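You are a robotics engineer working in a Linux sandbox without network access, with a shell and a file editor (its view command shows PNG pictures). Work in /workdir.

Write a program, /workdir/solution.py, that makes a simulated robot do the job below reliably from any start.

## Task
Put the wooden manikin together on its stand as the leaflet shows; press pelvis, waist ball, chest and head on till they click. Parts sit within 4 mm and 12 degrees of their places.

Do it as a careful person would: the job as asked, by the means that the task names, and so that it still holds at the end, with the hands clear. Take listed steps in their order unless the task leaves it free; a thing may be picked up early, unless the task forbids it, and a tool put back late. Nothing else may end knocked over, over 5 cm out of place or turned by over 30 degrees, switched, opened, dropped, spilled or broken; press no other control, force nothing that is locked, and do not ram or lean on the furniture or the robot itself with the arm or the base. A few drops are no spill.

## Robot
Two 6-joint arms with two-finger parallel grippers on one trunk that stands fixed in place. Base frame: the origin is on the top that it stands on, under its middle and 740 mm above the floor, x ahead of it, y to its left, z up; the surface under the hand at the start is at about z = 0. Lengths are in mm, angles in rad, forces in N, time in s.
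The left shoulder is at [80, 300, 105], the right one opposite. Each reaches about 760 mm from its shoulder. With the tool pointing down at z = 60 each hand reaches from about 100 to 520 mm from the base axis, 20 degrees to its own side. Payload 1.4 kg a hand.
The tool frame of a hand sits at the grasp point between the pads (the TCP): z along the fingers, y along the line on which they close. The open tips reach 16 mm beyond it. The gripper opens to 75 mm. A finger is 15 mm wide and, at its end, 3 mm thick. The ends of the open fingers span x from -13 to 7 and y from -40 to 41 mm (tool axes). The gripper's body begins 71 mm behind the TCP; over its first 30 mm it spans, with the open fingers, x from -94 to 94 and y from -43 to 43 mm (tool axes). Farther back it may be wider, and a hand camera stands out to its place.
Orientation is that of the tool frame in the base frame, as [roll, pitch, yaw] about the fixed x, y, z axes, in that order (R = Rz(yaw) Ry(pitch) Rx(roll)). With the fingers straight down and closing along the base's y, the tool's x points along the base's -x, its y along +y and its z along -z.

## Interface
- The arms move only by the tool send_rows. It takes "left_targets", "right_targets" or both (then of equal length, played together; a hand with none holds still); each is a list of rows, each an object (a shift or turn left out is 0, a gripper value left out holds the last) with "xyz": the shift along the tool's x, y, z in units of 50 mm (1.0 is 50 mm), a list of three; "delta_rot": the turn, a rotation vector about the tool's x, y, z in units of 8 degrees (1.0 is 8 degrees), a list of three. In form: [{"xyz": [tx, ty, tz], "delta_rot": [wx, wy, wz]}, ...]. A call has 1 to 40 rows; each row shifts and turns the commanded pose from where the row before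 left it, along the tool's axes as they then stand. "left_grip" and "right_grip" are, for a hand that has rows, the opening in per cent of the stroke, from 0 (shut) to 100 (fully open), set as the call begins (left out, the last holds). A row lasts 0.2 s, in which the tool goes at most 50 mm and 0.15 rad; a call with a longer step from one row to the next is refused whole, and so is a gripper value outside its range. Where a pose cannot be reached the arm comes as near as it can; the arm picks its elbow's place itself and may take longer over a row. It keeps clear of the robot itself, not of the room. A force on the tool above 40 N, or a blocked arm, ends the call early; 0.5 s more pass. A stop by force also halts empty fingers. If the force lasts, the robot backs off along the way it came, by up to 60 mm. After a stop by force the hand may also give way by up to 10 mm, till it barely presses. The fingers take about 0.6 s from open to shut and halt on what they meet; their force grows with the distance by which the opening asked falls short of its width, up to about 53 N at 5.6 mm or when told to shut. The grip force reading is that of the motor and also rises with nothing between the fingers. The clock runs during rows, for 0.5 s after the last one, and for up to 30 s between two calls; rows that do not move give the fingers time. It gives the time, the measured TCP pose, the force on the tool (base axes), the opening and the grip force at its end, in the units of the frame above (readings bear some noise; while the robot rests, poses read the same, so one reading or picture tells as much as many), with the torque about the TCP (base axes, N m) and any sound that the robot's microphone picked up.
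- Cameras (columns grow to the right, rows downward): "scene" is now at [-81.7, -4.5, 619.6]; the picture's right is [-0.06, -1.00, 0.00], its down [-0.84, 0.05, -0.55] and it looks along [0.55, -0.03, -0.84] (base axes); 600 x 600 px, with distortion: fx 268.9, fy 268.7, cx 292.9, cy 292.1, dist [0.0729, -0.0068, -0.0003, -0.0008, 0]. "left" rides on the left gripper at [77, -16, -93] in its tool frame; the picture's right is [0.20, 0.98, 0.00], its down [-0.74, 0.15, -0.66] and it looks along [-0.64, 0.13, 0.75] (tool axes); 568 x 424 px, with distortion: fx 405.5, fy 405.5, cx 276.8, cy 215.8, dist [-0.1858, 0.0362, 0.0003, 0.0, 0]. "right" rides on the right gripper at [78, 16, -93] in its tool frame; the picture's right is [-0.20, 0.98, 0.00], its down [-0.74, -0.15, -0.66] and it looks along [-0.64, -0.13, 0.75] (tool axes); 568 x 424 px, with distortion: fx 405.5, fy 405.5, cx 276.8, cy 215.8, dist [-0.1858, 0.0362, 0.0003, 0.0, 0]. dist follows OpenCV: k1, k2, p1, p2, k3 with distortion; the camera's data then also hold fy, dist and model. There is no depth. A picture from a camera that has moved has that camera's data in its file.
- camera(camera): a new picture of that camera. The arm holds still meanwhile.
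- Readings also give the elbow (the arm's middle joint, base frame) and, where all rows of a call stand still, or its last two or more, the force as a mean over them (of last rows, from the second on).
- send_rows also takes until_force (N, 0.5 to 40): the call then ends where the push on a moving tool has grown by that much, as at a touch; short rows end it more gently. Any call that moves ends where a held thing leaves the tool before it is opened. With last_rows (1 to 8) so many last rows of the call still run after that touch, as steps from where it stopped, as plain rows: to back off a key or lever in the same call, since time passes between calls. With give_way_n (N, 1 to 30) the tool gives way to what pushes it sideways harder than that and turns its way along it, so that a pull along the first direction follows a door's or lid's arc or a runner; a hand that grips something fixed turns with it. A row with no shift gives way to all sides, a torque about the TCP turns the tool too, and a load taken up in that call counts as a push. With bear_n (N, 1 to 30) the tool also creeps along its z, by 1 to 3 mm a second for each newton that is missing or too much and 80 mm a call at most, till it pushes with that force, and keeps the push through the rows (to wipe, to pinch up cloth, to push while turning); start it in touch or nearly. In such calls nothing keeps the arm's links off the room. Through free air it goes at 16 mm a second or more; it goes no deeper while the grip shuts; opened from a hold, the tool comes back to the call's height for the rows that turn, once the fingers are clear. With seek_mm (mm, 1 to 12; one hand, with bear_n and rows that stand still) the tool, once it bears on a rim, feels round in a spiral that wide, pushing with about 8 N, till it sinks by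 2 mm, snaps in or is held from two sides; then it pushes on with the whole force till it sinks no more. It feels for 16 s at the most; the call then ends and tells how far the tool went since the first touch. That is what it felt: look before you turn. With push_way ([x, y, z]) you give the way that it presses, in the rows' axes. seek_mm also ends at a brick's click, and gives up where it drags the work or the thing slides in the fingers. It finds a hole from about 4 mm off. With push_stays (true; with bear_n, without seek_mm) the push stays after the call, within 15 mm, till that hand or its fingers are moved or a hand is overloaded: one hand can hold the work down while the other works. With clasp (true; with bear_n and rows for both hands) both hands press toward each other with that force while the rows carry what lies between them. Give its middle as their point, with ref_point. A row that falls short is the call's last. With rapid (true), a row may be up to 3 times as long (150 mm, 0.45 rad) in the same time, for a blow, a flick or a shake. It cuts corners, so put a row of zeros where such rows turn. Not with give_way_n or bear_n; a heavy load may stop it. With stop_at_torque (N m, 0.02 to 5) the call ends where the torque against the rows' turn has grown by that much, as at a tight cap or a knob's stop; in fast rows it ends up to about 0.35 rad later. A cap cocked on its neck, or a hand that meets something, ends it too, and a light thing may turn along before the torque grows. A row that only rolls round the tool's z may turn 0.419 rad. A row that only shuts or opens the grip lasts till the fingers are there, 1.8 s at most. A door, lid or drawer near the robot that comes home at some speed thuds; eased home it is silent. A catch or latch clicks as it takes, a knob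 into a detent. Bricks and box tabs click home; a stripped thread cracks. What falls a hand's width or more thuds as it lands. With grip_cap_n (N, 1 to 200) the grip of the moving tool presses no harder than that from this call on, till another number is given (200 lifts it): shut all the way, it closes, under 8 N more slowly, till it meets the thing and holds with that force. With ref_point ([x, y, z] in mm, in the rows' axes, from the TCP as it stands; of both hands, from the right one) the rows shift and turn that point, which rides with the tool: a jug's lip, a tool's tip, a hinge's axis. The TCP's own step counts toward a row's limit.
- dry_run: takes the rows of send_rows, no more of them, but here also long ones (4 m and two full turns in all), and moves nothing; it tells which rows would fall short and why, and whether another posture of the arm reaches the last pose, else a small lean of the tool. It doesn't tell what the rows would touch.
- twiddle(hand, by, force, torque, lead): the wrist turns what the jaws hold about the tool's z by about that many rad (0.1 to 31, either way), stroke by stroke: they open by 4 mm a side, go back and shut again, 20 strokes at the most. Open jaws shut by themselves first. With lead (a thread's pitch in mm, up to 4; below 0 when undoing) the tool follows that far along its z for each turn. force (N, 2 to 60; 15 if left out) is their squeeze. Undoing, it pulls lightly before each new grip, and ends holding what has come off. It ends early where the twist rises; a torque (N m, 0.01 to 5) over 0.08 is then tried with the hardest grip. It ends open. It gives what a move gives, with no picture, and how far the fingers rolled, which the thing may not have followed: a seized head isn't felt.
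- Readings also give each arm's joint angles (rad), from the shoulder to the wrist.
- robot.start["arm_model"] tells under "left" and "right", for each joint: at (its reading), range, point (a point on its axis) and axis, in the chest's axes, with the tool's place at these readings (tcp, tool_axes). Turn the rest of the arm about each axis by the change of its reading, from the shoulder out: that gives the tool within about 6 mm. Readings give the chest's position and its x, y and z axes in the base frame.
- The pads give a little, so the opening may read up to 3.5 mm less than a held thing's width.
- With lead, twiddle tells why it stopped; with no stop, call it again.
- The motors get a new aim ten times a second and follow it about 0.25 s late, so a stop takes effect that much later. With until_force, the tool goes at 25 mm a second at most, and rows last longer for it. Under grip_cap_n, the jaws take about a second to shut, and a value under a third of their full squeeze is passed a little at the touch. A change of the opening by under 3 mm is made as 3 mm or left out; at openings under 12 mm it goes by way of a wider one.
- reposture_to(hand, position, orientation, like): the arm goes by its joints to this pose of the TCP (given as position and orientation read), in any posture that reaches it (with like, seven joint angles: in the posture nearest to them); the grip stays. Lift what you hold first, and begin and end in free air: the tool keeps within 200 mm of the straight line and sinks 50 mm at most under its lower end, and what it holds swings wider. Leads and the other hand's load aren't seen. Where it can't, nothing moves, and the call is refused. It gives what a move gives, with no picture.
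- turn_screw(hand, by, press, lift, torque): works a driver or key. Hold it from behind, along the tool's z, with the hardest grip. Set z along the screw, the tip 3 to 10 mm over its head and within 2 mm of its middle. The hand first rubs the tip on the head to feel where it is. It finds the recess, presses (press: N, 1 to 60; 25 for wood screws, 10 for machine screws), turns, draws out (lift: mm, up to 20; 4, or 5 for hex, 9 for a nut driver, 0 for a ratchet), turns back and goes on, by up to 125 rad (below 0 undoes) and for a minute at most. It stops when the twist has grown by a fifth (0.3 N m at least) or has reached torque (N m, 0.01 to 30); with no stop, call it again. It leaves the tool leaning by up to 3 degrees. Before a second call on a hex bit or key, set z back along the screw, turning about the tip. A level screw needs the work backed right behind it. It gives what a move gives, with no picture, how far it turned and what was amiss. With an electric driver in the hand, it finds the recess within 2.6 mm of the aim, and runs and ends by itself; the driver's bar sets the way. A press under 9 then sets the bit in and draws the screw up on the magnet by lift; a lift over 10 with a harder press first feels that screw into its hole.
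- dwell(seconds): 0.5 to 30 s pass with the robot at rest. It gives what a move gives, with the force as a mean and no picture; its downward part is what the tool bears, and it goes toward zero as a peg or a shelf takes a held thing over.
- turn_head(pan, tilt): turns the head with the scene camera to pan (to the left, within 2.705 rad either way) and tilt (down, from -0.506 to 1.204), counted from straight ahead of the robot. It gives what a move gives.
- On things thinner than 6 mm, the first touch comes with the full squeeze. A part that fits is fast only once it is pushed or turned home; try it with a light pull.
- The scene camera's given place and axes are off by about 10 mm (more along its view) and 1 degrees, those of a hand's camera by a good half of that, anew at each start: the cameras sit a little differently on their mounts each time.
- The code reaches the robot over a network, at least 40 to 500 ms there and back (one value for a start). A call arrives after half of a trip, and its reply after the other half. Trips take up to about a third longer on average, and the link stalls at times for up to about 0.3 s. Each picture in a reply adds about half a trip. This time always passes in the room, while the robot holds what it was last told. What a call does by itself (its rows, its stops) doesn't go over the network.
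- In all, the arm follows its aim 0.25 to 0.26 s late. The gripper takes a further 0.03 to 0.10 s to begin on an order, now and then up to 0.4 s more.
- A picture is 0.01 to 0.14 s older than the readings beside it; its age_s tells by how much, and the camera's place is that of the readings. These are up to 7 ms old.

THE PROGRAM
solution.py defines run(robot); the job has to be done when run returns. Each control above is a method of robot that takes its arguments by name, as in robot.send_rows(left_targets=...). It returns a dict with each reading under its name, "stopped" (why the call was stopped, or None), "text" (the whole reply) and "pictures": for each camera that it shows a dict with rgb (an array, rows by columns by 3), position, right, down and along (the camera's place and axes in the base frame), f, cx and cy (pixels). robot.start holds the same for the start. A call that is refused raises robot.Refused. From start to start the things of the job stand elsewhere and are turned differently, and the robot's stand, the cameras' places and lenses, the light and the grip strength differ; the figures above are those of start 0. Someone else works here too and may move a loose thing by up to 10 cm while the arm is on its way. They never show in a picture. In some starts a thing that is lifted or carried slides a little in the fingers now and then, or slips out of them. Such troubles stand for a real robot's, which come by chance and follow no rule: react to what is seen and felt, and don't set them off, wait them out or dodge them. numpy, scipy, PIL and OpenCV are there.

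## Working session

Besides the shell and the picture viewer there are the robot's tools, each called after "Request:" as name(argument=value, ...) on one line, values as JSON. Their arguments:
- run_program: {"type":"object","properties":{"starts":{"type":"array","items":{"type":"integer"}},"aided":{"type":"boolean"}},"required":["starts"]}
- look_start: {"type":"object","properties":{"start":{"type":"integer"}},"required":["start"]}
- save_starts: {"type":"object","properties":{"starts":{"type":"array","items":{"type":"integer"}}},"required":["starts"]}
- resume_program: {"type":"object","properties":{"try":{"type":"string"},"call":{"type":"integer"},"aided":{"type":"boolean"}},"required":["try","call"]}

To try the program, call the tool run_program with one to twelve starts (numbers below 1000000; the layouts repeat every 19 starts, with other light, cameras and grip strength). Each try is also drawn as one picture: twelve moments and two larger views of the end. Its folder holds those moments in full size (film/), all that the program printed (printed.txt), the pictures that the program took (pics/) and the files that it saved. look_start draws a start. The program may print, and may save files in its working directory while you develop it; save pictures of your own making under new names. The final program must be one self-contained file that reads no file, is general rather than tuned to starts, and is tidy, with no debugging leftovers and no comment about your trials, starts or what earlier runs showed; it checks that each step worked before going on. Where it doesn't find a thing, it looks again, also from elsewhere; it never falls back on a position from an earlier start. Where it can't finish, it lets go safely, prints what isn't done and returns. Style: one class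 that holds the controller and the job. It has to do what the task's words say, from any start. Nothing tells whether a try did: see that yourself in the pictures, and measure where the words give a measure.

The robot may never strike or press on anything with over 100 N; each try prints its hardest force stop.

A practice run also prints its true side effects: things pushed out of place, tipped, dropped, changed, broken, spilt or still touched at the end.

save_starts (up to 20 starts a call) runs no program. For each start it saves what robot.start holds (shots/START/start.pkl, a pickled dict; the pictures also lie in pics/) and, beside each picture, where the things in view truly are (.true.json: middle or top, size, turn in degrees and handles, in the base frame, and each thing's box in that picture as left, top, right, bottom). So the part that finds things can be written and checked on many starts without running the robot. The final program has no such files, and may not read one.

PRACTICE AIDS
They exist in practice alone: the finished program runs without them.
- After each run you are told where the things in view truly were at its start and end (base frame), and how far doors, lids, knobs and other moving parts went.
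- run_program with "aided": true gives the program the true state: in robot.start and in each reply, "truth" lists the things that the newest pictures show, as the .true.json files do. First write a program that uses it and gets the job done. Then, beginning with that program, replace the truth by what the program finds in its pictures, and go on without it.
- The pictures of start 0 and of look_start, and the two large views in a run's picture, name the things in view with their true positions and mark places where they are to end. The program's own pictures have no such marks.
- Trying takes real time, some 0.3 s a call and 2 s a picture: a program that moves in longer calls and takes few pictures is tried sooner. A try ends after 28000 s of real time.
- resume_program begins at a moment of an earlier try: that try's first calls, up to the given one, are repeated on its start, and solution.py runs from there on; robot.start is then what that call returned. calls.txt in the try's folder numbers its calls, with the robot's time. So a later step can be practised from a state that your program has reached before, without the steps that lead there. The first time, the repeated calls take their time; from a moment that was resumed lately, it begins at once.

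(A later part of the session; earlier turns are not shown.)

```bash
cd /workdir/dev; cat src/60_seeing.py
```

```text
    # ------------------------------------------------------------ seeing

    def shoot(self, hand, spread=FIXED_VIEW):
        """A new view from a hand's camera."""
        for holder, arm in self.arms.items():
            if arm.held:
                arm.held.pose = self.tool(holder) @ arm.grasp
        view = self.make_view(hand, self.robot.camera(camera=hand)["pictures"][hand], spread)
        if self.arms[hand].mount is not None:
            view.pose = view.prior = self.expected_camera(view)[0]
            self.develop(view)
        return view

    def make_view(self, hand, picture, spread):
        rgb, filled = straighten(picture)
        axes = Rotation.from_matrix(np.array([picture[way] for way in ("right", "down", "along")]).T).as_matrix()
        given, other = make_pose(axes, picture["position"]), OTHER[hand]
        return Record(hand=hand, rgb=rgb, filled=filled, given=given, pose=given, prior=given, spread=spread,
                      play=self.arms[hand].play, read_tool=self.read_pose(hand), gap=self.gap(hand),
                      other_hand=hand_screens(other, self.tool(other), self.gap(other), PALM))

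    def develop(self, view):
        """Adds the maps that outlines are looked for in, and marks what the hand itself leaves open."""
        rgb = view.rgb.astype(np.float32) / self.arms[view.hand].white
        view.tones = np.dstack([cv2.GaussianBlur(rgb, (0, 0), 0.7) @ TONE_MIX.T, woodiness(rgb)])
        view.usable = cv2.erode(view.filled.astype(np.float32), np.ones((7, 7)))
        own_hand = hand_screens(view.hand, inverse(self.mount(view.hand)), view.gap)
        view.open = view.usable * (1 - covered_by(np.eye(4), [row[:2] for row in own_hand], 4))

    def mount(self, hand):
        """Where the camera truly is in the tool's frame."""
        arm = self.arms[hand]
        return arm.mount @ make_pose(turn(arm.errors[3:6]), arm.errors[:3])

    def expected_camera(self, view):
        arm = self.arms[view.hand]
        joints = solve_joints(view.hand, view.given @ inverse(arm.mount))
        return true_camera(view.hand, joints, view.play, arm.errors, arm.mount)

    def screens(self, view):
        """All that may hide something in a view."""
        rows = hand_screens(view.hand, view.pose @ inverse(self.mount(view.hand)), view.gap) + view.other_hand
        return gather_screens(rows + [(piece, thing.pose, 0.7, thing) for thing in self.things
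                                      if thing.pose is not None for piece in thing.kind.pieces])

    def camera_equations(self, views, tracks, tolerance):
        """What the joint readings say about the views' poses. With tracks, the arms' errors are found anew."""
        if tracks is None:
            weight = np.concatenate([view.spread for view in views]) ** -2.0
            return np.diag(weight), -weight * np.concatenate([deviation(view.pose, view.prior) for view in views])
        expected = [self.expected_camera(view) for view in views]
        change = np.concatenate([np.kron([view.hand == hand for hand in HANDS], by_errors)
                                 for view, (_, by_errors) in zip(views, expected)])
        off = np.concatenate([deviation(view.pose, pose) for view, (pose, _) in zip(views, expected)])
        off += change @ np.concatenate([self.arms[hand].errors for hand in HANDS])
        gain = np.tile(ERROR_SPREAD, 2)[:, None] ** 2 * change.T
        weight = np.linalg.inv(np.diag(np.tile(SURVEY_VIEW, len(views)) ** 2) + change @ gain)
        for hand, errors in zip(HANDS, (gain @ weight @ off).reshape(2, -1)):
            self.arms[hand].errors = errors
        firmness, pull, miss = track_equations(np.array([view.pose for view in views]), tracks, tolerance)
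        self.last_cal = miss, off @ weight @ off / len(off)  #D
        return firmness + weight, -pull - weight @ off

    def fit(self, views, things, reaches, tracks=None):
        """Moves things and views from where they are expected till the outlines lie on the pictures' edges.

        There is a round for each reach (in pixels). Afterwards a thing's support tells what share of its
        outline was found.
        """
        for moving in [*things, *views]:
            moving.pose = moving.prior
        first = 6 * len(things)
        size = first + 6 * len(views)
        screens, edges = [self.screens(view) for view in views if things], {}
        for number, reach in enumerate(reaches):
            terms = []
            for (i, view), (j, thing) in product(enumerate(views), enumerate(things)):
                if number == 0 or reach != reaches[number - 1] and (i, j) in edges:
                    edges[i, j] = visible_edges(view, thing, screens[i], max(EDGE_SPACING, reach))
                    if len(edges[i, j].points) < 4:
                        del edges[i, j]
                if (i, j) in edges:
                    terms.append((np.r_[6 * j:6 * j + 6, first + 6 * i:first + 6 * i + 6],
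                                  measure_edges(view, thing, edges[i, j], reach), edges[i, j]))
            known, drawn = np.zeros((size, size)), np.zeros(size)
            known[first:, first:], drawn[first:] = self.camera_equations(views, tracks, 0.6 * reach)
            for j, thing in enumerate(things):
                known[6 * j:6 * j + 6, 6 * j:6 * j + 6] = thing.firmness
                drawn[6 * j:6 * j + 6] = -thing.firmness @ deviation(thing.pose, thing.prior)
            step = np.zeros(size)
            for _ in range(3):
                firmness, pull = known.copy(), drawn.copy()
                for place, change, edge in terms:
                    left = (edge.miss - change @ step[place]) / (0.7 * reach)
                    weight = edge.sure / (1 + left ** 2) ** 2 / max(0.8, 0.6 * reach) ** 2
                    firmness[np.ix_(place, place)] += change.T * weight @ change
                    pull[place] += change.T @ (weight * edge.miss)
                step = np.linalg.solve(firmness, pull)
            for moving, part in zip([*things, *views], step.reshape(-1, 6)):
                moving.pose = nudge(moving.pose, part)
        for j, thing in enumerate(things):
            mine = [edge for (_, k), edge in edges.items() if k == j]
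            thing.seen = sum(len(edge.miss) for edge in mine)
            found = sum((edge.sure * np.exp(-0.5 * (edge.miss / 1.2) ** 2)).sum() for edge in mine)
            thing.support = found / (thing.seen + 10)
        for view in views if tracks else ():
            view.prior = view.pose

    def refit(self, views, things, guesses):
        """Fits things with the first of them starting from each of some poses in turn, and keeps the best outcome."""
        outcomes = []
        for guess in guesses:
            things[0].prior = guess
            self.fit(views, things, [10, 6, 4, 2.5, 1.5, 1.5])
            favour = 0 if outcomes else 0.02 + 3 / (things[0].seen + 10)
            outcomes.append((things[0].support + favour, [vars(each).copy() for each in things + views]))
            if things[0].support > CERTAIN:
                break
        if len(outcomes)>1: log('    guesses',np.array([o[0] for o in outcomes]))  #D
        for each, state in zip(things + views, max(outcomes, key=lambda outcome: outcome[0])[1]):
            vars(each).update(state)

    def recheck(self, views, thing):
        """Fits a thing anew. A loose one counts as missing if the views show that it is gone."""
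        loose = not self.holder(thing)
        stands = loose and thing.pose[2, 2] > 0.997 and thing.kind is not ARM
        pose = upright(thing.pose, thing.pose[2, 3]) if stands else thing.pose
        expect(thing, (1.8, 1.0 if loose else 1.8, 0.015 if stands else 0.05, 0.1), pose)
        self.refit(views, [thing], [pose, *shift(about(2, np.arange(6 * loose) * np.pi / 3)[..., 0] * 7) @ pose])
        log('recheck',thing.kind.name,deviation(thing.pose,pose)*[1,1,1,57,57,57],thing.support,thing.seen); self.snap('re',views[:2],[thing])  #D
        if thing.seen < 25 or thing.support < STILL_THERE and not loose:
            thing.pose = pose
        elif thing.support < STILL_THERE:
            self.lose(thing)

    def lose(self, thing, fallen=False):
        """Counts a thing as missing. It is to be looked for where it last was, and then where it last rested."""
        thing.haunt = thing.haunt if fallen else thing.pose
        self.clues[:0] = [carry(pose, thing.kind.middle) * (1, 1, 0) for pose in (thing.pose, thing.haunt)[:1 + fallen]]
        thing.pose, self.searched = None, []

    # ------------------------------------------------------------ finding the kit

    def survey(self):
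        """Views of the table and the leaflet from high above, with each hand in turn."""
        views = []
        for hand in HANDS:
            for joints in SURVEY[hand]:
                with suppress(Setback):
                    self.travel(hand, joints, rest=3)
                    views.append(self.shoot(hand))
            self.travel(hand, PARK)
        return views

    def calibrate(self, views):
        """Finds the errors of both arms and cameras from the spots that the views share. Gives those spots."""
        for hand, arm in self.arms.items():
            mine = [view for view in views if view.hand == hand]
            mounts = np.array([inverse(view.read_tool) @ view.given for view in mine])
            arm.mount = make_pose(Rotation.from_matrix(mounts[:, :3, :3]).mean().as_matrix(), mounts[:, :3, 3].mean(0))
            arm.white = white_of(mine)
        tracks = feature_tracks(views)
        self.fit(views, [], [100] * 3 + [30] * 2 + [12] * 2 + [5] * 2 + [2.5] * 2 + [1.5] * 3, tracks)
        for view in views:
            self.develop(view)
        log('calib',len(tracks.view),self.last_cal)  #D
        return tracks

    def find_kit(self, views, tracks):
        """Finds the posts with the hanging arms and the stand, and levels the calibration by them."""
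        xs, ys, masks = np.arange(150, 600, 4.0), np.arange(-520, 440, 4.0), [view.open for view in views]
        columns = wood_volume(views, masks, make_grid(xs, ys, np.arange(30, 135, 10.0))).mean(2)
        best = 0.0
        for yaw in np.arange(-0.3, 0.31, 0.02):
            offsets = np.outer([229, -229, 256, -256], about(2, yaw)[:2, 1]) / 4
            both = sum(np.sqrt(ndimage.shift(columns, -offset, order=1) + 0.01) for offset in offsets)
            if both.max() > best:
                i, j = np.unravel_index(both.argmax(), both.shape)
                best, between = both.max(), make_pose(about(2, yaw), (xs[i], ys[j], BOARD_TOP))
        posts = [make_thing(POST, between @ make_pose(about(2, half), (0, y, 0))) for y, half in ((229, 0), (-229, np.pi))]
        hanging = [make_thing(ARM, post.pose @ shift(UP * POST.height) @ ARM_DROOP) for post in posts]
        stand = make_thing(STAND, make_pose(between[:3, :3], find_disc(views, carry(between, (-90, 0, 0)))))
        self.things = [stand, *posts, *hanging]
        self.fit(views, [expect(thing, (10, 10, 0.03, 0.05)) for thing in self.things], [12, 12, 8, 8, 5, 3, 2])
        log('kit',[(t.kind.name,t.pose[:3,3],round(t.support,2)) for t in self.things])  #D
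        for thing in (stand, *posts):
            expect(thing, (20, 0.1, 0.001, 0.1), upright(thing.pose, BOARD_TOP))
        for thing in hanging:
            expect(thing, (20, 20, 0.1, 0.1))
        self.fit(views, self.things, [4, 3, 3, 2, 1.5, 1.5], tracks)
        log('kit',self.last_cal,[(t.kind.name,t.pose[:3,3],round(t.support,2)) for t in self.things])  #D
        for hand in HANDS: log(self.arms[hand].errors*np.r_[1,1,1,[57.3]*9,1,1,1,57.3,57.3])  #D
        if min(thing.support for thing in self.things) < STILL_THERE:
            raise Setback("the stand and the posts are not made out")
        self.figure = stand
        left, right = (post.pose[:2, 3] for post in posts)
        self.board = make_pose(about(2, np.arctan2(*((left - right) * (-1, 1)))), (*(left + right) / 2, 0)) @ shift((35, -5, 0))

    def furnish(self):
        """Covers mast, leaflet, pins, walls and whatever may stand to the sides of the kit with balls."""
        y, z = np.mgrid[-LEAFLET_HALF:LEAFLET_HALF + 1:20, 0:LEAFLET_TOP:16].reshape(2, -1)
        balls = [as_balls(np.c_[LEAFLET_FOOT + LEAFLET_LEAN * z + 12, y, z], 18),
                 as_balls(np.pad(BOARD_PINS, (0, 1))[:-1] + UP * (BOARD_TOP + 3), 2)]
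        for wall in (np.mgrid[-480:280:70, -720:-719, 30:600:70], np.mgrid[345:346, -650:660:70, 30:500:70]):
            balls.append(as_balls(wall.reshape(3, -1).T, 70))
        ys = np.concatenate([carry(inverse(self.board) @ thing.pose, thing.kind.rough_skin)[:, 1] for thing in self.things
                             if thing.pose is not None])
        for side, (beyond, radius) in product((1, -1), ((22, 22), (52, 22), (70, 40), (125, 40), (180, 40))):
            edge, x = max(BOARD_HALF[1] + 50, (side * ys).max() + 3), np.arange(-280, 120, 0.8 * radius)
            balls.append(as_balls(np.c_[x, 0 * x + side * (edge + beyond), 0 * x + radius], radius))
        balls = np.concatenate(balls)
        self.furniture = np.r_[MAST, np.c_[carry(self.board, balls[:, :3]), balls[:, 3]]]

    def missing(self):
        return [thing for thing in self.things if thing.pose is None]

    def missing_kinds(self):
        return list({thing.kind.name: thing.kind for thing in self.missing()}.values())

    def find_loose(self, views, middle, half):
        """Looks for the missing things on a patch of the table. Gives the places of wood that was not made out."""
        grid = make_grid(*(np.arange(a, b, VOXEL) for a, b in zip((*middle - half, 1), (*middle + half, 90))))
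        places, z = grid[:, :, :1], grid[0, 0, :, 2]
        x, y, _ = np.moveaxis(carry(inverse(self.board), places), -1, 0)
        alive = (z > self.floor(places) + 2) & ((np.abs(y) > LEAFLET_HALF) | (x < LEAFLET_FOOT + LEAFLET_LEAN * z - 12))
        likely = np.interp(np.abs(y[..., 0]), BOARD_HALF[1] + np.array([60, 110]), (1, 0.2))
        volume, masks = np.zeros(alive.shape, np.float32), [view.open for view in views]
        unclear, explained = [], [thing for thing in self.things if thing.pose is not None]
        for _ in range(25):
            if explained:
                placed = [(piece, thing.pose) for thing in explained for piece in thing.kind.pieces if piece.stuff != "black"]
                masks = [mask * (1 - covered_by(view.prior, placed, 3)) for view, mask in zip(views, masks)]
                volume[alive] = wood_volume(views, masks, grid[alive])
                alive, explained = volume > 0.1, []
            mass = ndimage.gaussian_filter(np.maximum(volume - 0.4, 0).sum(2), 2) * likely
            if mass.max() < 0.3 or not self.missing():
                break
            spot = grid[np.unravel_index(mass.argmax(), mass.shape)][0]
            best = self.identify(nearest_views(views, spot + UP * 20, 7), self.guess_poses(volume, grid[0, 0, 0], spot))
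            log('  blob',spot[:2],float(mass.max()),best.kind.name,float(best.support),best.seen)  #D
            if best.support > FOUND:
                explained = [next(thing for thing in self.missing() if thing.kind is best.kind)]
                explained[0].pose = best.pose
            else:
                likely *= np.linalg.norm(grid[:, :, 0] - spot, axis=-1) > (20 if best.support > DOUBTFUL else 35)
                unclear += [spot] * int(best.support > DOUBTFUL)
        return unclear

    def search(self):
        """Takes new views round the next clue and looks in them for the missing things."""
        spot, views = self.clues.pop(0), []
        self.searched.append(spot[:2])
        for _ in range(6):
            with suppress(Setback):
                hand, joints = self.plan_viewing(spot + UP * 30, views)
                self.travel(hand, joints, rest=3)
                views.append(self.shoot(hand, LOOSE_VIEW))
        log('search',spot,len(views)); self.keep_survey(views,f"search{_LOG['calls']}")  #D
        if len(views) < 3:
            return
        if self.figure.pose is None:
            return self.find_figure(views, spot)
        for thing in self.things:
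            if thing.kind.rests and thing.pose is not None and np.linalg.norm(thing.pose[:3, 3] - spot) < 130 and not self.holder(thing):
                self.recheck(views, thing)
        for thing in self.missing():
            if thing.haunt is not None and np.linalg.norm(thing.haunt[:2, 3] - spot[:2]) < 130:
                self.refit(views, [expect(thing, (2, 2, 0.05, 0.1), thing.haunt)], shift(np.outer([0, 6], UP)) @ thing.haunt)
                log('  haunt',thing.kind.name,thing.support,thing.seen)  #D
                thing.pose = thing.pose if thing.support > (CERTAIN if self.on_table(thing) else FOUND - 0.08) else None
        unclear = self.find_loose(views, spot[:2], np.array([140, 140]))
        self.clues[:0] = [place for place in unclear if cdist([place[:2]], self.searched).min() > 50][:1]

    def find_figure(self, views, near):
        figure = expect(self.figure, (4, 0.5, 0.003, 0.15), shift(find_disc(views, near)))
        self.refit(views, [figure], figure.pose @ make_pose(about(2, np.radians([0, 15, -15, 30, -30, 50, -50, 70, -70]))))
        log('figure',figure.pose[:3,3],figure.support)  #D
        if figure.support < STILL_THERE:
            figure.pose = None

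    def identify(self, views, guesses):
        """The best of some guesses, or a better thing at its place in any way that it can rest."""
        best = self.best_fit(views, guesses)
        place = np.r_[middle_of(best)[:2], self.floor(middle_of(best), 0)]
        kinds = [] if best.support < DOUBTFUL else [best.kind] if best.support > CERTAIN else self.missing_kinds()
        return self.best_fit(views, [best] + [make_thing(kind, resting(kind, rotation, place)) for kind in kinds
                                              for rest in kind.rests for rotation in headings(kind, rest, 12)])

    def best_fit(self, views, guesses):
        """Of some things that are guessed to rest at about the same place, the one that fits best."""
        def evidence(thing):
            points = carry(thing.pose, thing.kind.rough_skin)
            sunk, afloat = -(points[:, 2] - self.floor(points, -4)).min(), (points[:, 2] - self.floor(points)).min()
            thing.support -= 0.05 * max(sunk - 2, afloat - 4, 0)
            return (thing.support - 0.45) * thing.seen if thing.support > 0.45 else thing.support - 1

        for thing in guesses:
            self.fit(views, [expect(thing, (5, 2, 0.1, 0.3))], [8, 5, 3])
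        guesses = sorted(guesses, key=evidence)[-4:]
        for thing in guesses:
            self.fit(views, [expect(thing, (5, 3, 0.2, 0.3))], [5, 3, 2, 1.5])
        return max(guesses, key=evidence)

    def guess_poses(self, volume, origin, spot):
        """Things of the missing kinds in the resting poses near a spot that best fill a volume of wood."""
        places = spot + np.c_[np.mgrid[-7:8, -7:8].reshape(2, -1).T * VOXEL, np.zeros(225)]
        places[:, 2] = self.floor(places, 0)
        guesses = []
        for kind in self.missing_kinds():
            core = kind.core[::len(kind.core) // 120 + 1]
            for rest in kind.rests:
                scored = []
                for rotation in headings(kind, rest, 24):
                    offset = -np.r_[(core @ rotation.T)[:, :2].mean(0), (kind.points @ rotation[2]).min()]
                    cells = (places[:, None] + core @ rotation.T + offset - origin) / VOXEL
                    filling = ndimage.map_coordinates(volume, cells.transpose(2, 0, 1), order=0).mean(1)
                    scored.append((filling.max(), make_pose(rotation, places[filling.argmax()] + offset)))
                scored.sort(key=lambda row: -row[0])
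                turned = [row for row in scored if np.linalg.norm(deviation(row[1], scored[0][1])[3:]) > 1.25]
                guesses += [((filling - 0.3) * len(kind.core) ** 0.3, make_thing(kind, pose))
                            for filling, pose in scored[:1] + turned[:1]]
        return [thing for _, thing in sorted(guesses, key=lambda row: -row[0])[:12]]
```

```bash
cd /workdir/dev; cat src/70_planning.py
```

```text
    # ------------------------------------------------------------ planning

    def seat_pose(self, seat):
        return self.figure.pose @ seat_on_stand(seat)

    def pose_costs(self, hand, tools, gaps, manner, balls=None):
        """What it costs to take or leave something at each of some tool poses; infinite where that cannot be done.

        Without balls only the table and the arm's reach are minded. A hand that already holds a part
        makes do with less room.
        """
        holds = self.arms[hand].held is not None
        slack, costs = max(manner.slack, 4.0 * holds), np.full(len(tools), np.inf)
        keep = np.nonzero(tools[:, 2, 2] < 0.35 + slack / 20)[0]
        keep = keep[joint_room(solve_joints(hand, tools[keep])) > 0]
        keep = keep[self.headroom(hand, tools[keep], gaps[keep]) > 1.8 - slack / 2 - 4 * holds]
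        if not len(keep):
            return costs
        stages = [tools[keep] @ shift(UP * -manner.standoff * share) for share in (0, 0.4, 1)]
        stages.append(shift(UP * manner.rise) @ tools[keep] @ shift(UP * -manner.back))
        joints = np.array([self.joints_for(hand, stage) for stage in stages]).reshape(4, -1, 6)
        ease, room = joint_room(joints).min(0), np.full(len(keep), AMPLE_ROOM)
        balls = None if balls is None else np.r_[balls, self.link_cover(OTHER[hand], PARK)]
        for stage, stricter in zip(joints, (0, 0, slack * 0.8, 0)) if balls is not None else ():
            alive = (ease > 0.06 - slack / 100) & (room > 1.5 - slack)
            if alive.any():
                room[alive] = np.minimum(room[alive], self.clearance(hand, stage[alive], gaps[keep][alive], balls) - stricter)
        costs[keep] = np.where((ease > 0.06 - slack / 100) & (room > 1.5 - slack), 1.5 * (1 - ease / 0.35).clip(0) ** 2
                               + 3 * (1 - room / 9).clip(0) ** 2, np.inf)
        for tried in self.arms[hand].tried:
            costs[keep] += 2 * np.exp(-(np.nan_to_num(joint_span(joints[0], tried)) / 120) ** 2)
        return costs

    def grasp_costs(self, hand, kind, pose, manner, wanted=True, balls=None, grasps=None):
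        """The cost of each grasp with a part at a pose, for each of the part's spins."""
        grasps = grasps or kind.grasps
        costs = np.full((len(grasps.poses), len(kind.spins)), np.inf)
        i, j = np.nonzero(np.broadcast_to(wanted & (grasps.fit | (manner is not FITTING)), costs.shape[::-1]).T)
        tools = (pose @ kind.spins)[j] @ grasps.poses[i]
        costs[i, j] = self.pose_costs(hand, tools, opening(grasps.widths[i], manner), manner, balls)
        if manner is FITTING:
            pixels = project(self.mount(hand), (inverse(tools) @ pose)[:, :3, 3])[0]
            steepness = unit((pose - tools @ self.mount(hand))[:, :3, 3])[:, 2]
            costs[i, j] += 5 * steepness ** 2 + (np.abs(pixels - CENTRE) > 0.7 * CENTRE).any(1)
        else:
            costs[i, j] += 0.6 * (1 + tools[:, 2, 2])
        return costs

    def taking_costs(self, thing, manner):
        """For each hand, what it costs to take a thing with each grasp and spin."""
        balls = self.obstacles(thing)
        return {hand: self.grasp_costs(hand, thing.kind, thing.pose, manner, balls=balls) - thing.kind.grasps.worth[:, None]
                for hand in HANDS}

    def fitting_costs(self, thing, goals):
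        """For each hand, what it costs to fit a part at the best of some goals with each grasp."""
        balls = self.obstacles(thing)
        return {hand: np.min([self.grasp_costs(hand, thing.kind, goal, FITTING, balls=balls).min(1) for goal in goals], 0)
                for hand in HANDS}

    def plan_direct(self, thing, taking, onward, purpose):
        """The cheapest grasp for a thing, given what each costs to take and to go on with."""
        kind, totals = thing.kind, np.array([taking[hand] + onward[hand][:, None] for hand in HANDS])
        side, number, spin = np.unravel_index(totals.argmin(), totals.shape)
        return Record(cost=totals.min(), hand=HANDS[side], thing=thing, purpose=purpose, width=kind.grasps.widths[number],
                      grasp=kind.spins[spin] @ kind.grasps.poses[number])

    def plan_stopover(self, thing, taking, fitting):
        """The cheapest grasp with which to put a thing down more handily."""
        balls, (poses, costs) = self.obstacles(thing), self.stopovers(thing, fitting)
        onward = {hand: np.full(len(taking[hand]), np.inf) for hand in HANDS}
        costs, best = costs + STOPOVER_COST + 2 * thing.stopovers, np.inf
        for k, hand in product(costs.argsort(), HANDS):
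            wanted = taking[hand].min(1) + costs[k] < best - 0.5
            if wanted.any():
                wanted[(taking[hand].min(1) + self.grasp_costs(hand, thing.kind, poses[k], LEAVING, wanted).min(1))
                       .argsort()[200 // len(thing.kind.spins):]] = False
                leaving = self.grasp_costs(hand, thing.kind, poses[k], LEAVING, wanted, balls).min(1) + costs[k]
                if (taking[hand].min(1) + leaving).min() < best: thing.goal = poses[k]  #D
                onward[hand] = np.minimum(onward[hand], leaving)
                best = min(best, (taking[hand].min(1) + leaving).min())
        return self.plan_direct(thing, taking, onward, "put down")

    def plan_handover(self, thing, giver, grasps, widths, costs, fitting):
        """How a hand that holds a part with one of some grasps can pass it to the other hand for fitting.

        Gives the giving hand's plan, with its joint readings at the meeting and the other hand's plan.
        """
        kind, taker, best = thing.kind, OTHER[giver], Record(cost=np.inf)
        onward = fitting[taker] - kind.grasps.worth
        if not np.isfinite(costs).any() or not np.isfinite(onward).any():
            return best
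        i, j = (self.chance.choice(len(each), 3000, p=softmax(-each / 1.5)) for each in (costs, onward))
        takes = self.chance.choice(kind.spins, 3000) @ kind.grasps.poses[j]
        relative, totals = inverse(grasps[i]) @ takes, costs[i] + onward[j] + HANDOVER_COST
        pairs = np.nonzero(relative[:, 2, 2] < 0.1)[0][:500]
        rooms = np.array([hands_room(giver, relative[k], widths[i[k]], kind.grasps.widths[j[k]]) for k in pairs])
        totals[pairs] += 3 * (1 - rooms / 10).clip(0) ** 2
        pairs = pairs[rooms > 2]
        tools = make_pose(Rotation.random(12000, self.chance).as_matrix(), self.chance.uniform(MEETING_LOW, MEETING_HIGH, (12000, 3)))
        tools = tools[joint_room(solve_joints(giver, tools)) > 0.25]
        balls = self.obstacles(thing)
        for k in pairs[totals[pairs].argsort()][:60]:
            if totals[k] > best.cost:
                break
            ease = joint_room(solve_joints(taker, tools @ relative[k]))
            for tool in tools[(-ease).argsort()[:min(8, (ease > 0.2).sum())]]:
                giving = self.joints_for(giver, tool @ shift(np.outer([0, -MEETING.standoff], UP)))
                taking = self.joints_for(taker, tool @ relative[k] @ shift(np.outer([0, -MEETING.standoff], UP)))
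                if (joint_room(np.r_[giving, taking]).min() > 0.15
                        and self.clearance(giver, giving, OPEN_GAP, balls, carry(inverse(grasps[i[k]]), kind.rough_skin)).min() > 10
                        and self.clearance(taker, taking, OPEN_GAP, balls).min() > 10
                        and self.clearance(taker, taking[1:], OPEN_GAP, self.arm_cover(giver, giving[0])).min() > 2):
                    best = Record(cost=totals[k], hand=giver, thing=thing, purpose="hand over", width=widths[i[k]],
                                  grasp=grasps[i[k]], joints=giving[0],
                                  then=Record(hand=taker, thing=thing, purpose="fit", manner=MEETING,
                                              width=kind.grasps.widths[j[k]], grasp=takes[k]))
                    break
        return best

    def plan_part(self, thing, goals, tight):
        """The cheapest way to begin taking a loose part to one of some goals, or else just to a free spot."""
        manner = (SQUEEZING if self.on_table(thing) else PRISING) if tight else PICKING
        kind, taking = thing.kind, self.taking_costs(thing, manner)
        if not np.isfinite([*taking.values()]).any():
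            return Record(cost=np.inf)
        fitting = self.fitting_costs(thing, goals) if goals else None
        plans = [self.plan_direct(thing, taking, fitting, "fit")] if goals else []
        if not plans or plans[0].cost > STOPOVER_COST + 2:
            plans.append(self.plan_stopover(thing, taking, fitting))
        if goals and min(plan.cost for plan in plans) > HANDOVER_COST + 2:
            grasps = (kind.spins @ kind.grasps.poses[:, None]).reshape(-1, 4, 4)
            plans += [self.plan_handover(thing, hand, grasps, kind.grasps.widths.repeat(len(kind.spins)), taking[hand].ravel(), fitting)
                      for hand in HANDS]
        return Record(**vars(min(plans, key=lambda plan: plan.cost)), manner=manner)

    def free_spots(self, thing):
        """Places on the table with room round them, before the stand and to either side of it."""
        places = np.mgrid[130:430:10, -270:230:10].reshape(2, -1).T
        balls = self.obstacles(thing)
        balls = balls[balls[:, 2] < 120]
        distance, nearest = cKDTree(balls[:, :2]).query(places)
        on_edge = self.floor(places, 45) != self.floor(places, -45)
        room = np.minimum(distance - balls[nearest, 3], 85) - 100 * on_edge
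        spots = np.array([places[(room - 0.2 * np.linalg.norm(places - wish, axis=1)).argmax()]
                          for wish in ((190, 0), (300, 140), (300, -170))])
        return np.c_[spots, self.floor(spots)]

    def stopovers(self, thing, fitting):
        """Poses in which a part could be put down to be taken anew, and what it costs to go on from each."""
        kind, balls = thing.kind, self.obstacles(thing)
        poses, costs = [], []
        for spot, rest in product(self.free_spots(thing), kind.rests):
            stands = rest[2, 2] > 0.99
            for rotation in headings(kind, rest, 18 if stands else 9):
                poses.append(resting(kind, rotation, spot))
                costs.append(HANDOVER_COST + 4 + self.chance.random() + 2 * (1 - rest[2, 2]))
                for hand in HANDS if stands and fitting else ():
                    onward = fitting[hand] - kind.grasps.worth
                    wanted = onward <= np.sort(onward[np.isfinite(onward)])[:150 // len(kind.spins)].max(initial=-9)
                    costs[-1] = min(costs[-1], (onward + self.grasp_costs(hand, kind, poses[-1], PICKING, wanted, balls).min(1)).min())
        return poses, np.array(costs)

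    def last_resorts(self, hand):
        """Poses just over free spots that the held part gets into with the fingers pointing down."""
        arm = self.arms[hand]
        spots = self.free_spots(arm.held)[:, None] + UP * CRUISING_HEIGHT
        tools = make_pose(about(2, np.arange(12) * np.pi / 6) @ about(1, np.pi), spots).reshape(-1, 4, 4)
        tools[:, 2, 3] -= self.headroom(hand, tools, self.gap(hand), self.load(hand)) - 2
        return tools @ arm.grasp

    def plan_placing(self, hand, goals, manner, extras=0.0):
        """Which of some poses suits the held part as it lies in the fingers: its number, spun form and cost, or None."""
        arm = self.arms[hand]
        kind, balls = arm.held.kind, self.obstacles()
        grasps = Record(poses=inverse(arm.grasp)[None], widths=np.array([self.gap(hand) + 1.5]), fit=True)
        costs = np.array([self.grasp_costs(hand, kind, goal, manner, balls=balls, grasps=grasps)[0] for goal in goals])
        costs += np.reshape(extras, (-1, 1))
        number, spin = np.unravel_index(costs.argmin(), costs.shape)
        log('placing costs',costs.min(1)[:4],costs.min())  #D
        return Record(number=number, pose=goals[number] @ kind.spins[spin], cost=costs.min()) if np.isfinite(costs.min()) else None

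    def camera_posts(self, hand, point, dips, distances, count):
        """Random joint readings at which a hand's camera looks at a point, with the camera's places."""
        heading, roll, nod, shake, dip, distance = self.chance.uniform(
            *zip((0, 2 * np.pi), (0, 2 * np.pi), (-0.33, 0.05), (-0.25, 0.25), dips, distances), (count, 6)).T
        rotations = about(2, heading) @ about(1, np.pi / 2 + dip) @ about(2, roll)
        eyes = point - rotations[..., 2] * distance[:, None]
        tools = make_pose(rotations @ about(0, nod) @ about(1, shake), eyes) @ inverse(self.mount(hand))
        keep = np.nonzero(joint_room(solve_joints(hand, tools)) > 0.14)[0]
        keep = keep[self.headroom(hand, tools[keep], OPEN_GAP, self.load(hand)) > 20]
        return self.joints_for(hand, tools[keep]), eyes[keep]

    def best_posts(self, hand, point, joints, eyes, costs, balls, screens):
        """Of some posts for a camera, the cheap ones that have room and a clear sight of a point: their numbers and costs."""
        keep = costs.argsort()[:1500]
        keep = keep[self.clearance(hand, joints[keep], OPEN_GAP, balls, self.load(hand)) >= AMPLE_ROOM][:50] if len(keep) else keep
        screens = screens + [(piece, thing.pose, 2.0, thing) for thing in self.things for piece in thing.kind.pieces
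                             if thing.pose is not None and not self.holder(thing)
                             and np.linalg.norm((carry(thing.pose, piece.middle) - point)[:2]) > 27]
        marks = point + np.array(list(product((-10, 10), (-14, 14), (-8, 2, 14))))
        for k in keep:
            own_hand = hand_screens(hand, self.links(hand, joints[k])[-1], OPEN_GAP)
            costs[k] += 5 * np.any([hidden_by(piece, carry(inverse(pose), eyes[k]), carry(inverse(pose), marks), margin)
                                    for piece, pose, margin, _ in screens + own_hand], 0).mean()
        return keep[costs[keep].argsort()]

    def plan_watching(self, hand, point, working, dip):
        """Joint readings, best first, from which a hand's camera sees a point across the other camera's view.

        The other arm is to go through some joint readings.
        """
        joints, eyes = self.camera_posts(hand, point, (-0.25, 1.0), (170, 300), 40000)
        other, ways = OTHER[hand], unit(point - eyes)
        other_tool = self.links(other, working[0])[-1]
        other_way = unit(point - (other_tool @ self.mount(other))[:3, 3])
        costs = (3 * (ways @ other_way) ** 2 + 3 * (ways[:, 2] + dip) ** 2 + np.linalg.norm(point - eyes, axis=1) / 120
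                 + joint_span(joints, self.joints(hand)) / 1500)
        balls = np.concatenate([self.obstacles(), *(self.arm_cover(other, stage, 25) for stage in working)])
        keep = self.best_posts(hand, point, joints, eyes, costs, balls, hand_screens(other, other_tool, self.gap(other), PALM))
        log('watch',len(keep),costs[keep][:2],ways[keep[:1]],other_way)  #D
        return joints[keep]

    def plan_viewing(self, point, views):
        """A hand and joint readings for one more view of a point from above, unlike the views that there are."""
        offers = []
        for hand in HANDS:
            joints, eyes = self.camera_posts(hand, point, (0.6, 1.45), (270, 380), 6000)
            costs = (joint_span(joints, self.joints(hand)) / 1200 + (self.arms[hand].held is not None)
                     + (1 - self.headroom(hand, self.links(hand, joints)[-1], OPEN_GAP) / CRUISING_HEIGHT).clip(0) * 5)
            for view in views:
                costs += 3 * np.exp(-(angle_between(eyes - point, view.pose[:3, 3] - point) / 0.5) ** 2)
            offers += [(costs[k], hand, joints[k]) for k in self.best_posts(hand, point, joints, eyes, costs, self.obstacles(), [])[:1]]
        if not offers:
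            raise Setback("no camera gets a view")
        return min(offers, key=lambda offer: offer[0])[1:]
```

```bash
cd /workdir/dev; cat src/80_handling.py src/90_job.py
```

```text
    # ------------------------------------------------------------ picking up and putting down

    def views_of(self, thing, hand):
        """A view from a hand, and one from the other hand if that holds the thing."""
        return [self.shoot(hand)] + ([self.shoot(OTHER[hand], LOOSE_VIEW)] if self.arms[OTHER[hand]].held is thing else [])

    def close_on(self, plan):
        """Looks at a thing from close by and shuts the fingers on it. Gives False if it is not where the plan has it."""
        hand, thing, arm = plan.hand, plan.thing, self.arms[plan.hand]
        planned, gap = thing.pose, opening(plan.width, plan.manner)
        standoff = shift(UP * -plan.manner.standoff)
        arm.tried.append(self.joints_for(hand, planned @ plan.grasp))
        self.grip(hand, gap)
        self.travel(hand, self.joints_for(hand, planned @ plan.grasp @ standoff), rest=3)
        self.recheck(self.views_of(thing, hand), thing)
        if thing.pose is None or np.linalg.norm(deviation(thing.pose, planned)[:3]) > 5:
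            return False
        thing.pose = nearest_spin(thing.kind, thing.pose, planned)
        self.glide(hand, thing.pose @ plan.grasp @ shift(UP * -plan.manner.standoff / 2))
        self.settle(hand, thing.pose @ plan.grasp, 1.6, step=6)
        self.look_closely(plan)
        tool = thing.pose @ plan.grasp
        self.grip(hand, 0, grip_cap_n=GRIP_FORCE)
        if not max(plan.width - 4.5, 1.5) < self.gap(hand) < plan.width + 3:
            self.grip(hand, max(gap, LEAST_GAP))
            self.glide(hand, tool @ standoff)
            if not self.holder(thing):
                self.lose(thing)
            raise Setback(f"the fingers missed the {thing.kind.name}")
        arm.held, arm.width, arm.purpose = thing, self.gap(hand), plan.purpose
        arm.grasp = inverse(self.tool(hand)) @ thing.pose
        arm.grasp[1, 3] = inverse(plan.grasp)[1, 3]
        return True

    def look_closely(self, plan):
        """Sees the thing between the open fingers, and shifts the hand if they are not round the right place."""
        hand, thing, before = plan.hand, plan.thing, plan.thing.pose
        views = self.views_of(thing, hand)
        self.refit(views, [expect(thing, (1.0, 1.0, 0.03, 0.05), before)], [before])
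        thing.pose = nearest_spin(thing.kind, thing.pose, before) if thing.support > FOUND else before
        log('  close',thing.support,thing.seen,deviation(thing.pose,before)*[1,1,1,57,57,57],deviation(thing.pose@plan.grasp,self.tool(hand))[:3]); self.snap('close',views,[thing],carry(self.tool(hand),UP*0),40)  #D
        if np.linalg.norm(deviation(thing.pose @ plan.grasp, before @ plan.grasp)[:3]) > 1.5:
            self.settle(hand, thing.pose @ plan.grasp, 1.6, step=6)

    def draw_off(self, hand, rise):
        """Raises the held part. Where it binds on its peg or in its socket, it is eased back and tried with a lean."""
        arm, tool = self.arms[hand], self.tool(hand)
        start = arm.aim
        for attempt in range(6):
            lean = self.chance.normal(0, 0.012 * attempt, 3)
            self.send(hand, [nudge(start, np.r_[UP * rise, lean] * share) for share in (0.25, 0.5, 0.75, 1)], 2)
            log('  drawn',deviation(self.tool(hand),tool)*[1,1,1,57,57,57])  #D
            if self.tool(hand)[2, 3] > tool[2, 3] + rise - 10:
                return
            self.send(hand, [start], 1)
            self.ease(hand, -UP, 2.0)
        part = arm.held
        self.let_go(hand, LEAVING)
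        raise Setback(f"the {part.kind.name} does not come off")

    def pick(self, plan):
        """Takes a loose part up and sees how it lies in the fingers. One that is not as expected is to be put down."""
        hand, part, manner = plan.hand, plan.thing, plan.manner
        if not self.close_on(plan):
            return
        raised, part.haunt = shift(UP * manner.rise) @ part.pose @ plan.grasp, part.pose
        if not self.on_table(part):
            self.draw_off(hand, PRISING.rise)
        self.glide(hand, raised, step=6, rest=2)
        if manner.back:
            self.glide(hand, raised @ shift(UP * -manner.back), step=6, rest=2)
        self.follow_load(hand, [self.shoot(hand)])
        if part.seen > 40 and part.support < DOUBTFUL:
            self.arms[hand].purpose = "put down"

    def hand_over(self, plan):
        """Holds a part out to the other hand, and lets go once that has it."""
        giver, taker = plan.hand, plan.then.hand
        self.travel(giver, plan.joints, rest=2)
        self.follow_load(giver, [self.shoot(giver)])
        plan.thing.pose = self.tool(giver) @ self.arms[giver].grasp
        slid = deviation(plan.thing.pose @ plan.then.grasp, self.tool(giver) @ inverse(plan.grasp) @ plan.then.grasp)
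        if np.linalg.norm(slid * (1, 1, 1, 25, 25, 25)) < 3 and self.close_on(plan.then):
            self.let_go(giver, MEETING)
            self.follow_load(taker, [self.shoot(taker), self.shoot(giver, LOOSE_VIEW)])

    def follow_load(self, hand, views, others=(), thorough=True):
        """Finds how the held part lies in the fingers, in which it may have turned or slid."""
        arm, tool = self.arms[hand], self.tool(hand)
        pads = tool @ make_pose(about(0, np.pi / 2), UP * 5)
        part = expect(arm.held, (2, 1, 0.04, 0.12), tool @ arm.grasp, pads)
        turned = pads @ make_pose(about(2, [0, 0.17, -0.17, 0.35, -0.35])) @ inverse(pads) @ part.pose
        guesses = [*turned, *shift(np.outer([-5, -10], UP)) @ part.pose]
        self.refit(views, [part, *others], guesses if thorough else guesses[:1])
        log('  in hand',deviation(part.pose,tool@arm.grasp)*[1,1,1,57,57,57],part.support,part.seen,*[(t.support.round(2),t.seen,(deviation(t.pose,t.prior)*[1,1,1,57,57,57]).round(1)) for t in others]); self.snap('held',views,[part,*others],carry(part.pose,UP*8),None if part.kind is not ARM else 45)  #D
        if part.support > STILL_THERE:
            arm.grasp = inverse(tool) @ part.pose

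    def let_go(self, hand, manner):
        """Takes the push off, opens the fingers and draws the hand back."""
        arm, tool = self.arms[hand], self.tool(hand)
        part, arm.trim = arm.held, UP * arm.trim[2].clip(0, 4)
        self.glide(hand, tool, step=6)
        part.pose, arm.held = self.tool(hand) @ arm.grasp, None
        self.grip(hand, max(opening(self.gap(hand) + 1.5, manner), LEAST_GAP))
        self.glide(hand, shift(UP * 4) @ tool @ shift(UP * -manner.standoff), step=7, rest=2)

    def put_down(self, hand, pose):
        """Sets the held part down on the table and looks how it has come to rest."""
        arm = self.arms[hand]
        part = arm.held
        self.travel(hand, self.joints_for(hand, shift(UP * LIFT) @ pose @ inverse(arm.grasp)), rest=2)
        self.follow_load(hand, [self.shoot(hand)])
        self.settle(hand, shift(UP * 5) @ pose @ inverse(arm.grasp), 2.0, step=6)
        self.ease(hand, -UP * ((self.tool(hand) @ arm.grasp - pose)[2, 3] + 4))
        self.let_go(hand, LEAVING)
        part.pose, part.stopovers = make_pose(pose[:3, :3], (*part.pose[:2, 3], pose[2, 3])), part.stopovers + 1
        self.recheck([self.shoot(hand)], part)

    # ------------------------------------------------------------ fitting a part

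    def both_views(self, hand):
        """A view from the working hand and one from the watching hand."""
        expect(self.figure, (1.5, 0.8, 0.004, 0.015), upright(self.figure.pose, BOARD_TOP))
        return [self.shoot(hand), self.shoot(OTHER[hand], LOOSE_VIEW)]

    def line_up(self, hand, seat):
        """Brings the held part to just over its peg, going by both cameras."""
        arm = self.arms[hand]
        for attempt in range(5):
            self.follow_load(hand, self.both_views(hand), [self.figure], thorough=attempt < 2)
            if self.figure.support < STILL_THERE / 2:
                self.lose(self.figure)
                raise Setback("the stand is not where it was")
            pose = self.tool(hand) @ arm.grasp
            goal = shift(UP * (seat.lead + HOVER)) @ nearest_spin(seat.kind, self.seat_pose(seat), pose)
            miss = deviation(goal, pose)
            log('  miss',miss*[1,1,1,57,57,57])  #D
            if attempt and np.linalg.norm(miss * (1, 1, 0.3, 35, 35, 30)) < 1.5 + 0.2 * attempt:
                return
            self.settle(hand, goal @ inverse(arm.grasp), 1.0, step=4)

    def offset(self, hand, seat):
        """Where the held part is from its seat."""
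        return (self.tool(hand) @ self.arms[hand].grasp - self.seat_pose(seat))[:3, 3]

    def is_on(self, hand, seat):
        return self.offset(hand, seat)[2] < max(seat.lead / 2, seat.kind.tight + 1.2)

    def feel_down(self, hand, seat):
        """Lowers the held part in steps that keep it over its seat, stirring where it sticks. Gives whether it went on."""
        offset, stalls = self.offset(hand, seat), 0
        for _ in range(14):
            entered = offset[2] < seat.lead - 3
            if offset[2] < max(seat.kind.tight, 1.0) or stalls > 3:
                break
            depth = max(offset[2] + 0.5, 3) if entered else 1.5 if stalls else 3.0
            self.ease(hand, np.r_[np.clip(-0.7 * offset[:2], -1.5, 1.5), -depth], 1.2 + 0.6 * stalls)
            before, offset = offset, self.offset(hand, seat)
            stalls = stalls + 1 if before[2] - offset[2] < 0.8 and offset[2] < seat.lead + 1 else 0
            log('  down',offset,stalls)  #D
        return self.is_on(hand, seat)

    def insert(self, hand, seat):
        """Lets the held part down over its peg, lifting it and lining it up anew as long as it stays on the tip."""
        for _ in range(6):
            self.line_up(hand, seat)
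            above = self.arms[hand].aim
            if self.feel_down(hand, seat):
                self.follow_load(hand, self.both_views(hand), [self.figure])
                log('  seated',self.offset(hand, seat))  #D
                if self.is_on(hand, seat):
                    return
            self.ease(hand, deviation(shift(UP * 6) @ above, self.arms[hand].aim)[:3])
        self.arms[hand].purpose = "put down"
        raise Setback(f"the {seat.name} does not go on")

    def press(self, hand, seat):
        """Pushes the held part straight down, harder and harder, till it clicks.

        The joints are springs, so each is commanded past its place by what its share of the push takes.
        """
        arm, start = self.arms[hand], self.offset(hand, seat)
        resting_joints, trim = solve_joints(hand, arm.aim), arm.trim
        ways, points = joint_axes(hand, self.links(hand, self.joints(hand)))
        levers = np.cross(ways, self.seat_pose(seat)[:3, 3] - points)
        unread = JOINT_SAG[:, None] / 1000 * levers
        give, push = levers / JOINT_STIFFNESS[:, None] + unread, np.zeros(3)
        self.grip(hand, 0, grip_cap_n=200)
        for force in PRESS_FORCES:
            slip = self.offset(hand, seat) + levers.T @ unread @ push - start * (1, 1, 0)
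            log('  press',push,slip,self.reading.get(hand+'_mean force'),self.clicked)  #D
            if self.clicked or np.linalg.norm(slip[:2]) > 5 or slip[2] < -8:
                break
            push = np.r_[0.5 * slip[:2], force]
            self.follow(hand, [resting_joints - give @ push], step=6, rest=2)
        self.follow(hand, [resting_joints], step=12, rest=1)
        arm.trim = trim

    def fit_part(self, hand, seat, goal):
        """Puts the held part on its seat while the other hand's camera watches."""
        arm, watcher = self.arms[hand], OTHER[hand]
        part, tool = arm.held, goal @ inverse(arm.grasp)
        stages = self.joints_for(hand, np.array([shift(UP * (seat.lead + 13)) @ tool, tool, tool @ shift(UP * -FITTING.standoff)]))
        self.grip(watcher, OPEN_GAP)
        posts = self.plan_watching(watcher, goal[:3, 3] + UP * seat.lead, stages, 0.3 if part.kind is ARM else 0.05)
        self.travel(hand, stages[0], rest=1)
        for joints in posts[:20:4]:
            path = self.find_path(watcher, self.joints(watcher), joints)
            if path:
                self.follow(watcher, path, rest=3)
                break
        self.clicked = False
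        self.insert(hand, seat)
        for _ in range(3):
            if part.kind.tight and not self.clicked:
                self.press(hand, seat)
        self.let_go(hand, FITTING)
        self.confirm(hand, seat, part)

    def confirm(self, hand, seat, part):
        """Looks whether a part that was let go sits on its seat. If so, it belongs to the figure from now on."""
        pose = nearest_spin(part.kind, self.seat_pose(seat), part.pose)
        views = self.both_views(hand)
        expect(part, (0.5, 1.0, 0.015, 0.1), pose)
        self.refit(views, [part, self.figure], shift(np.outer([0, 4, 8], UP)) @ pose)
        miss = deviation(nearest_spin(part.kind, part.pose, self.seat_pose(seat)), self.seat_pose(seat))
        log('LEFT',seat.name,miss*[1,1,1,57,57,57],part.support,part.seen,self.clicked); self.snap('left',views,[part,self.figure],carry(part.pose,UP*8),45)  #D
        if part.support < STILL_THERE and not self.clicked:
            part.pose = pose
            self.lose(part)
        elif self.clicked or np.linalg.norm(miss[:2]) < 3 and miss[2] < 2.2 + part.kind.tight and np.linalg.norm(miss[3:]) < 0.15:
            seat.pose, seat.fast = seat_on_stand(seat), self.clicked or not part.kind.tight
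            self.things.remove(part)
            self.figure.kind = joined(self.figure.kind, part.kind, seat.pose)
            for arm in self.arms.values():
                arm.tried, arm.barred = [], []

    # ------------------------------------------------------------ the job

    def look_round(self):
        """Raises both arms, calibrates them and finds the kit."""
        self.things = []
        for hand in HANDS:
            if self.tool(hand)[2, 3] < UNSEEN_HEIGHT:
                self.follow(hand, [self.joints(hand) - (0, 0.35, 0, 0, 0, 0)])
            self.travel(hand, PARK)
        views = self.survey()
        self.keep_survey(views)  #D
        self.find_kit(views, self.calibrate(views))
        self.things += [make_thing(kind) for kind in LOOSE_KINDS]
        self.clues = self.find_loose(views, carry(self.board, (-140, 0, 0))[:2], np.array([280, 420]))
        self.furnish()

    def take_next(self, kind, goals):
        """Picks up a part of a kind. If no hand gets at one, a part that is in the way is taken instead."""
        loose = [thing for thing in self.things if thing.kind.rests and thing.pose is not None]
        wanted = [thing for thing in loose if thing.kind is kind]
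        near = sorted((min(np.linalg.norm(middle_of(thing) - middle_of(each)) for each in wanted), number)
                      for number, thing in enumerate(loose) if thing.kind is not kind and thing.kind is not ARM)
        choices = [(wanted, goals)] + [([loose[number]], []) for distance, number in near if distance < 130]
        for (things, aims), tight in product(choices, (False, True)):
            plan = min((self.plan_part(thing, aims, tight) for thing in things), key=lambda plan: plan.cost)
            if np.isfinite(plan.cost):
                log('PLAN',plan.thing.kind.name,plan.hand,plan.purpose,plan.manner.spare,plan.cost,plan.thing.pose[:3,3],plan.width,plan.grasp[:3,3],plan.grasp[:3,2])  #D
                return self.pick(plan)
        raise Setback(f"no hand gets at the {kind.name}")

    def deliver(self, hand, seats):
        """Fits the held part to one of some seats. If the grasp does not allow that, it is passed on or put down."""
        arm, part = self.arms[hand], self.arms[hand].held
        goals = [self.seat_pose(seat) for seat in seats if seat.kind is part.kind]
        found = arm.purpose == "fit" and self.plan_placing(hand, goals, FITTING)
        if found:
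            return self.fit_part(hand, seats[found.number], found.pose)
        fitting = self.fitting_costs(part, goals) if goals else None
        poses, costs = self.stopovers(part, fitting)
        found = self.plan_placing(hand, poses, LEAVING, costs + STOPOVER_COST + 2 * part.stopovers)
        if goals and (arm.purpose != "put down" or not found):
            plan = self.plan_handover(part, hand, inverse(arm.grasp)[None], [self.gap(hand) + 1.5], np.zeros(1), fitting)
            log('handover',plan.cost,'put down',found and found.cost)  #D
            if plan.cost < (found.cost if found else np.inf):
                return self.hand_over(plan)
        found = found or self.plan_placing(hand, self.last_resorts(hand), LEAVING)
        if not found:
            raise Setback(f"there is no place to put the {part.kind.name} down")
        self.put_down(hand, found.pose)

    def advance(self, seats):
        """Makes the next move towards filling some seats of one kind."""
        holding = [hand for hand in HANDS if self.arms[hand].held]
        needed = [thing for thing in self.missing() if thing is self.figure or thing.kind is seats[0].kind]
        if len(holding) > 1:
            self.let_go(min(holding, key=lambda hand: self.arms[hand].purpose == "fit"), MEETING)
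        elif self.missing() and self.clues:
            self.search()
            if not self.missing():
                self.clues = []
                self.furnish()
        elif needed:
            self.clues = [np.array([x, y, 0.0]) for x, y in product((200, 420), (250, -50, -350))]
            raise Setback(f"the {needed[0].kind.name} is not to be seen")
        elif holding:
            self.deliver(holding[0], seats)
        else:
            self.take_next(seats[0].kind, [self.seat_pose(seat) for seat in seats])

    def take_stock(self):
        """After a setback, finds out whether the hands still hold their parts."""
        for hand, arm in self.arms.items():
            if arm.held:
                self.reading = self.robot.dwell(seconds=1.0)
                if self.has_lost_hold(hand):
                    part, arm.held = arm.held, None
                    if not self.holder(part):
                        part.pose = self.tool(hand) @ arm.grasp
                        self.lose(part, fallen=True)

    def finish(self):
        """Puts down what is still held, takes the hands away and tells how far the job has got."""
        for hand, arm in self.arms.items():
            with suppress(Setback, self.robot.Refused):
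                if arm.held:
                    arm.purpose = "put down"
                    self.deliver(hand, [])
            with suppress(Setback, self.robot.Refused):
                self.travel(hand, PARK)
        undone = [seat.name + (" is not on" if seat.pose is None else " has not clicked") for seat in self.seats if not seat.fast]
        print("Not done: the " + ", the ".join(undone) + "." if undone else "The manikin is put together.")

    def build(self):
        setbacks = []
        for _ in range(MOST_MOVES):
            empty = [seat for seat in self.seats if seat.pose is None]
            if not empty or setbacks.count(len(empty)) >= MOST_SETBACKS:
                break
            self.checkpoint()  #D
            try:
                if self.figure is None:
                    self.look_round()
                else:
                    self.advance([seat for seat in empty if seat.kind is empty[0].kind])
            except (Setback, self.robot.Refused) as setback:
                print("Setback:", setback)
                log('SETBACK',setback); self.count_setback()  #D
                setbacks.append(len(empty))
                self.take_stock()
        self.finish()


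def run(robot):
    ManikinBuilder(robot).build()
```

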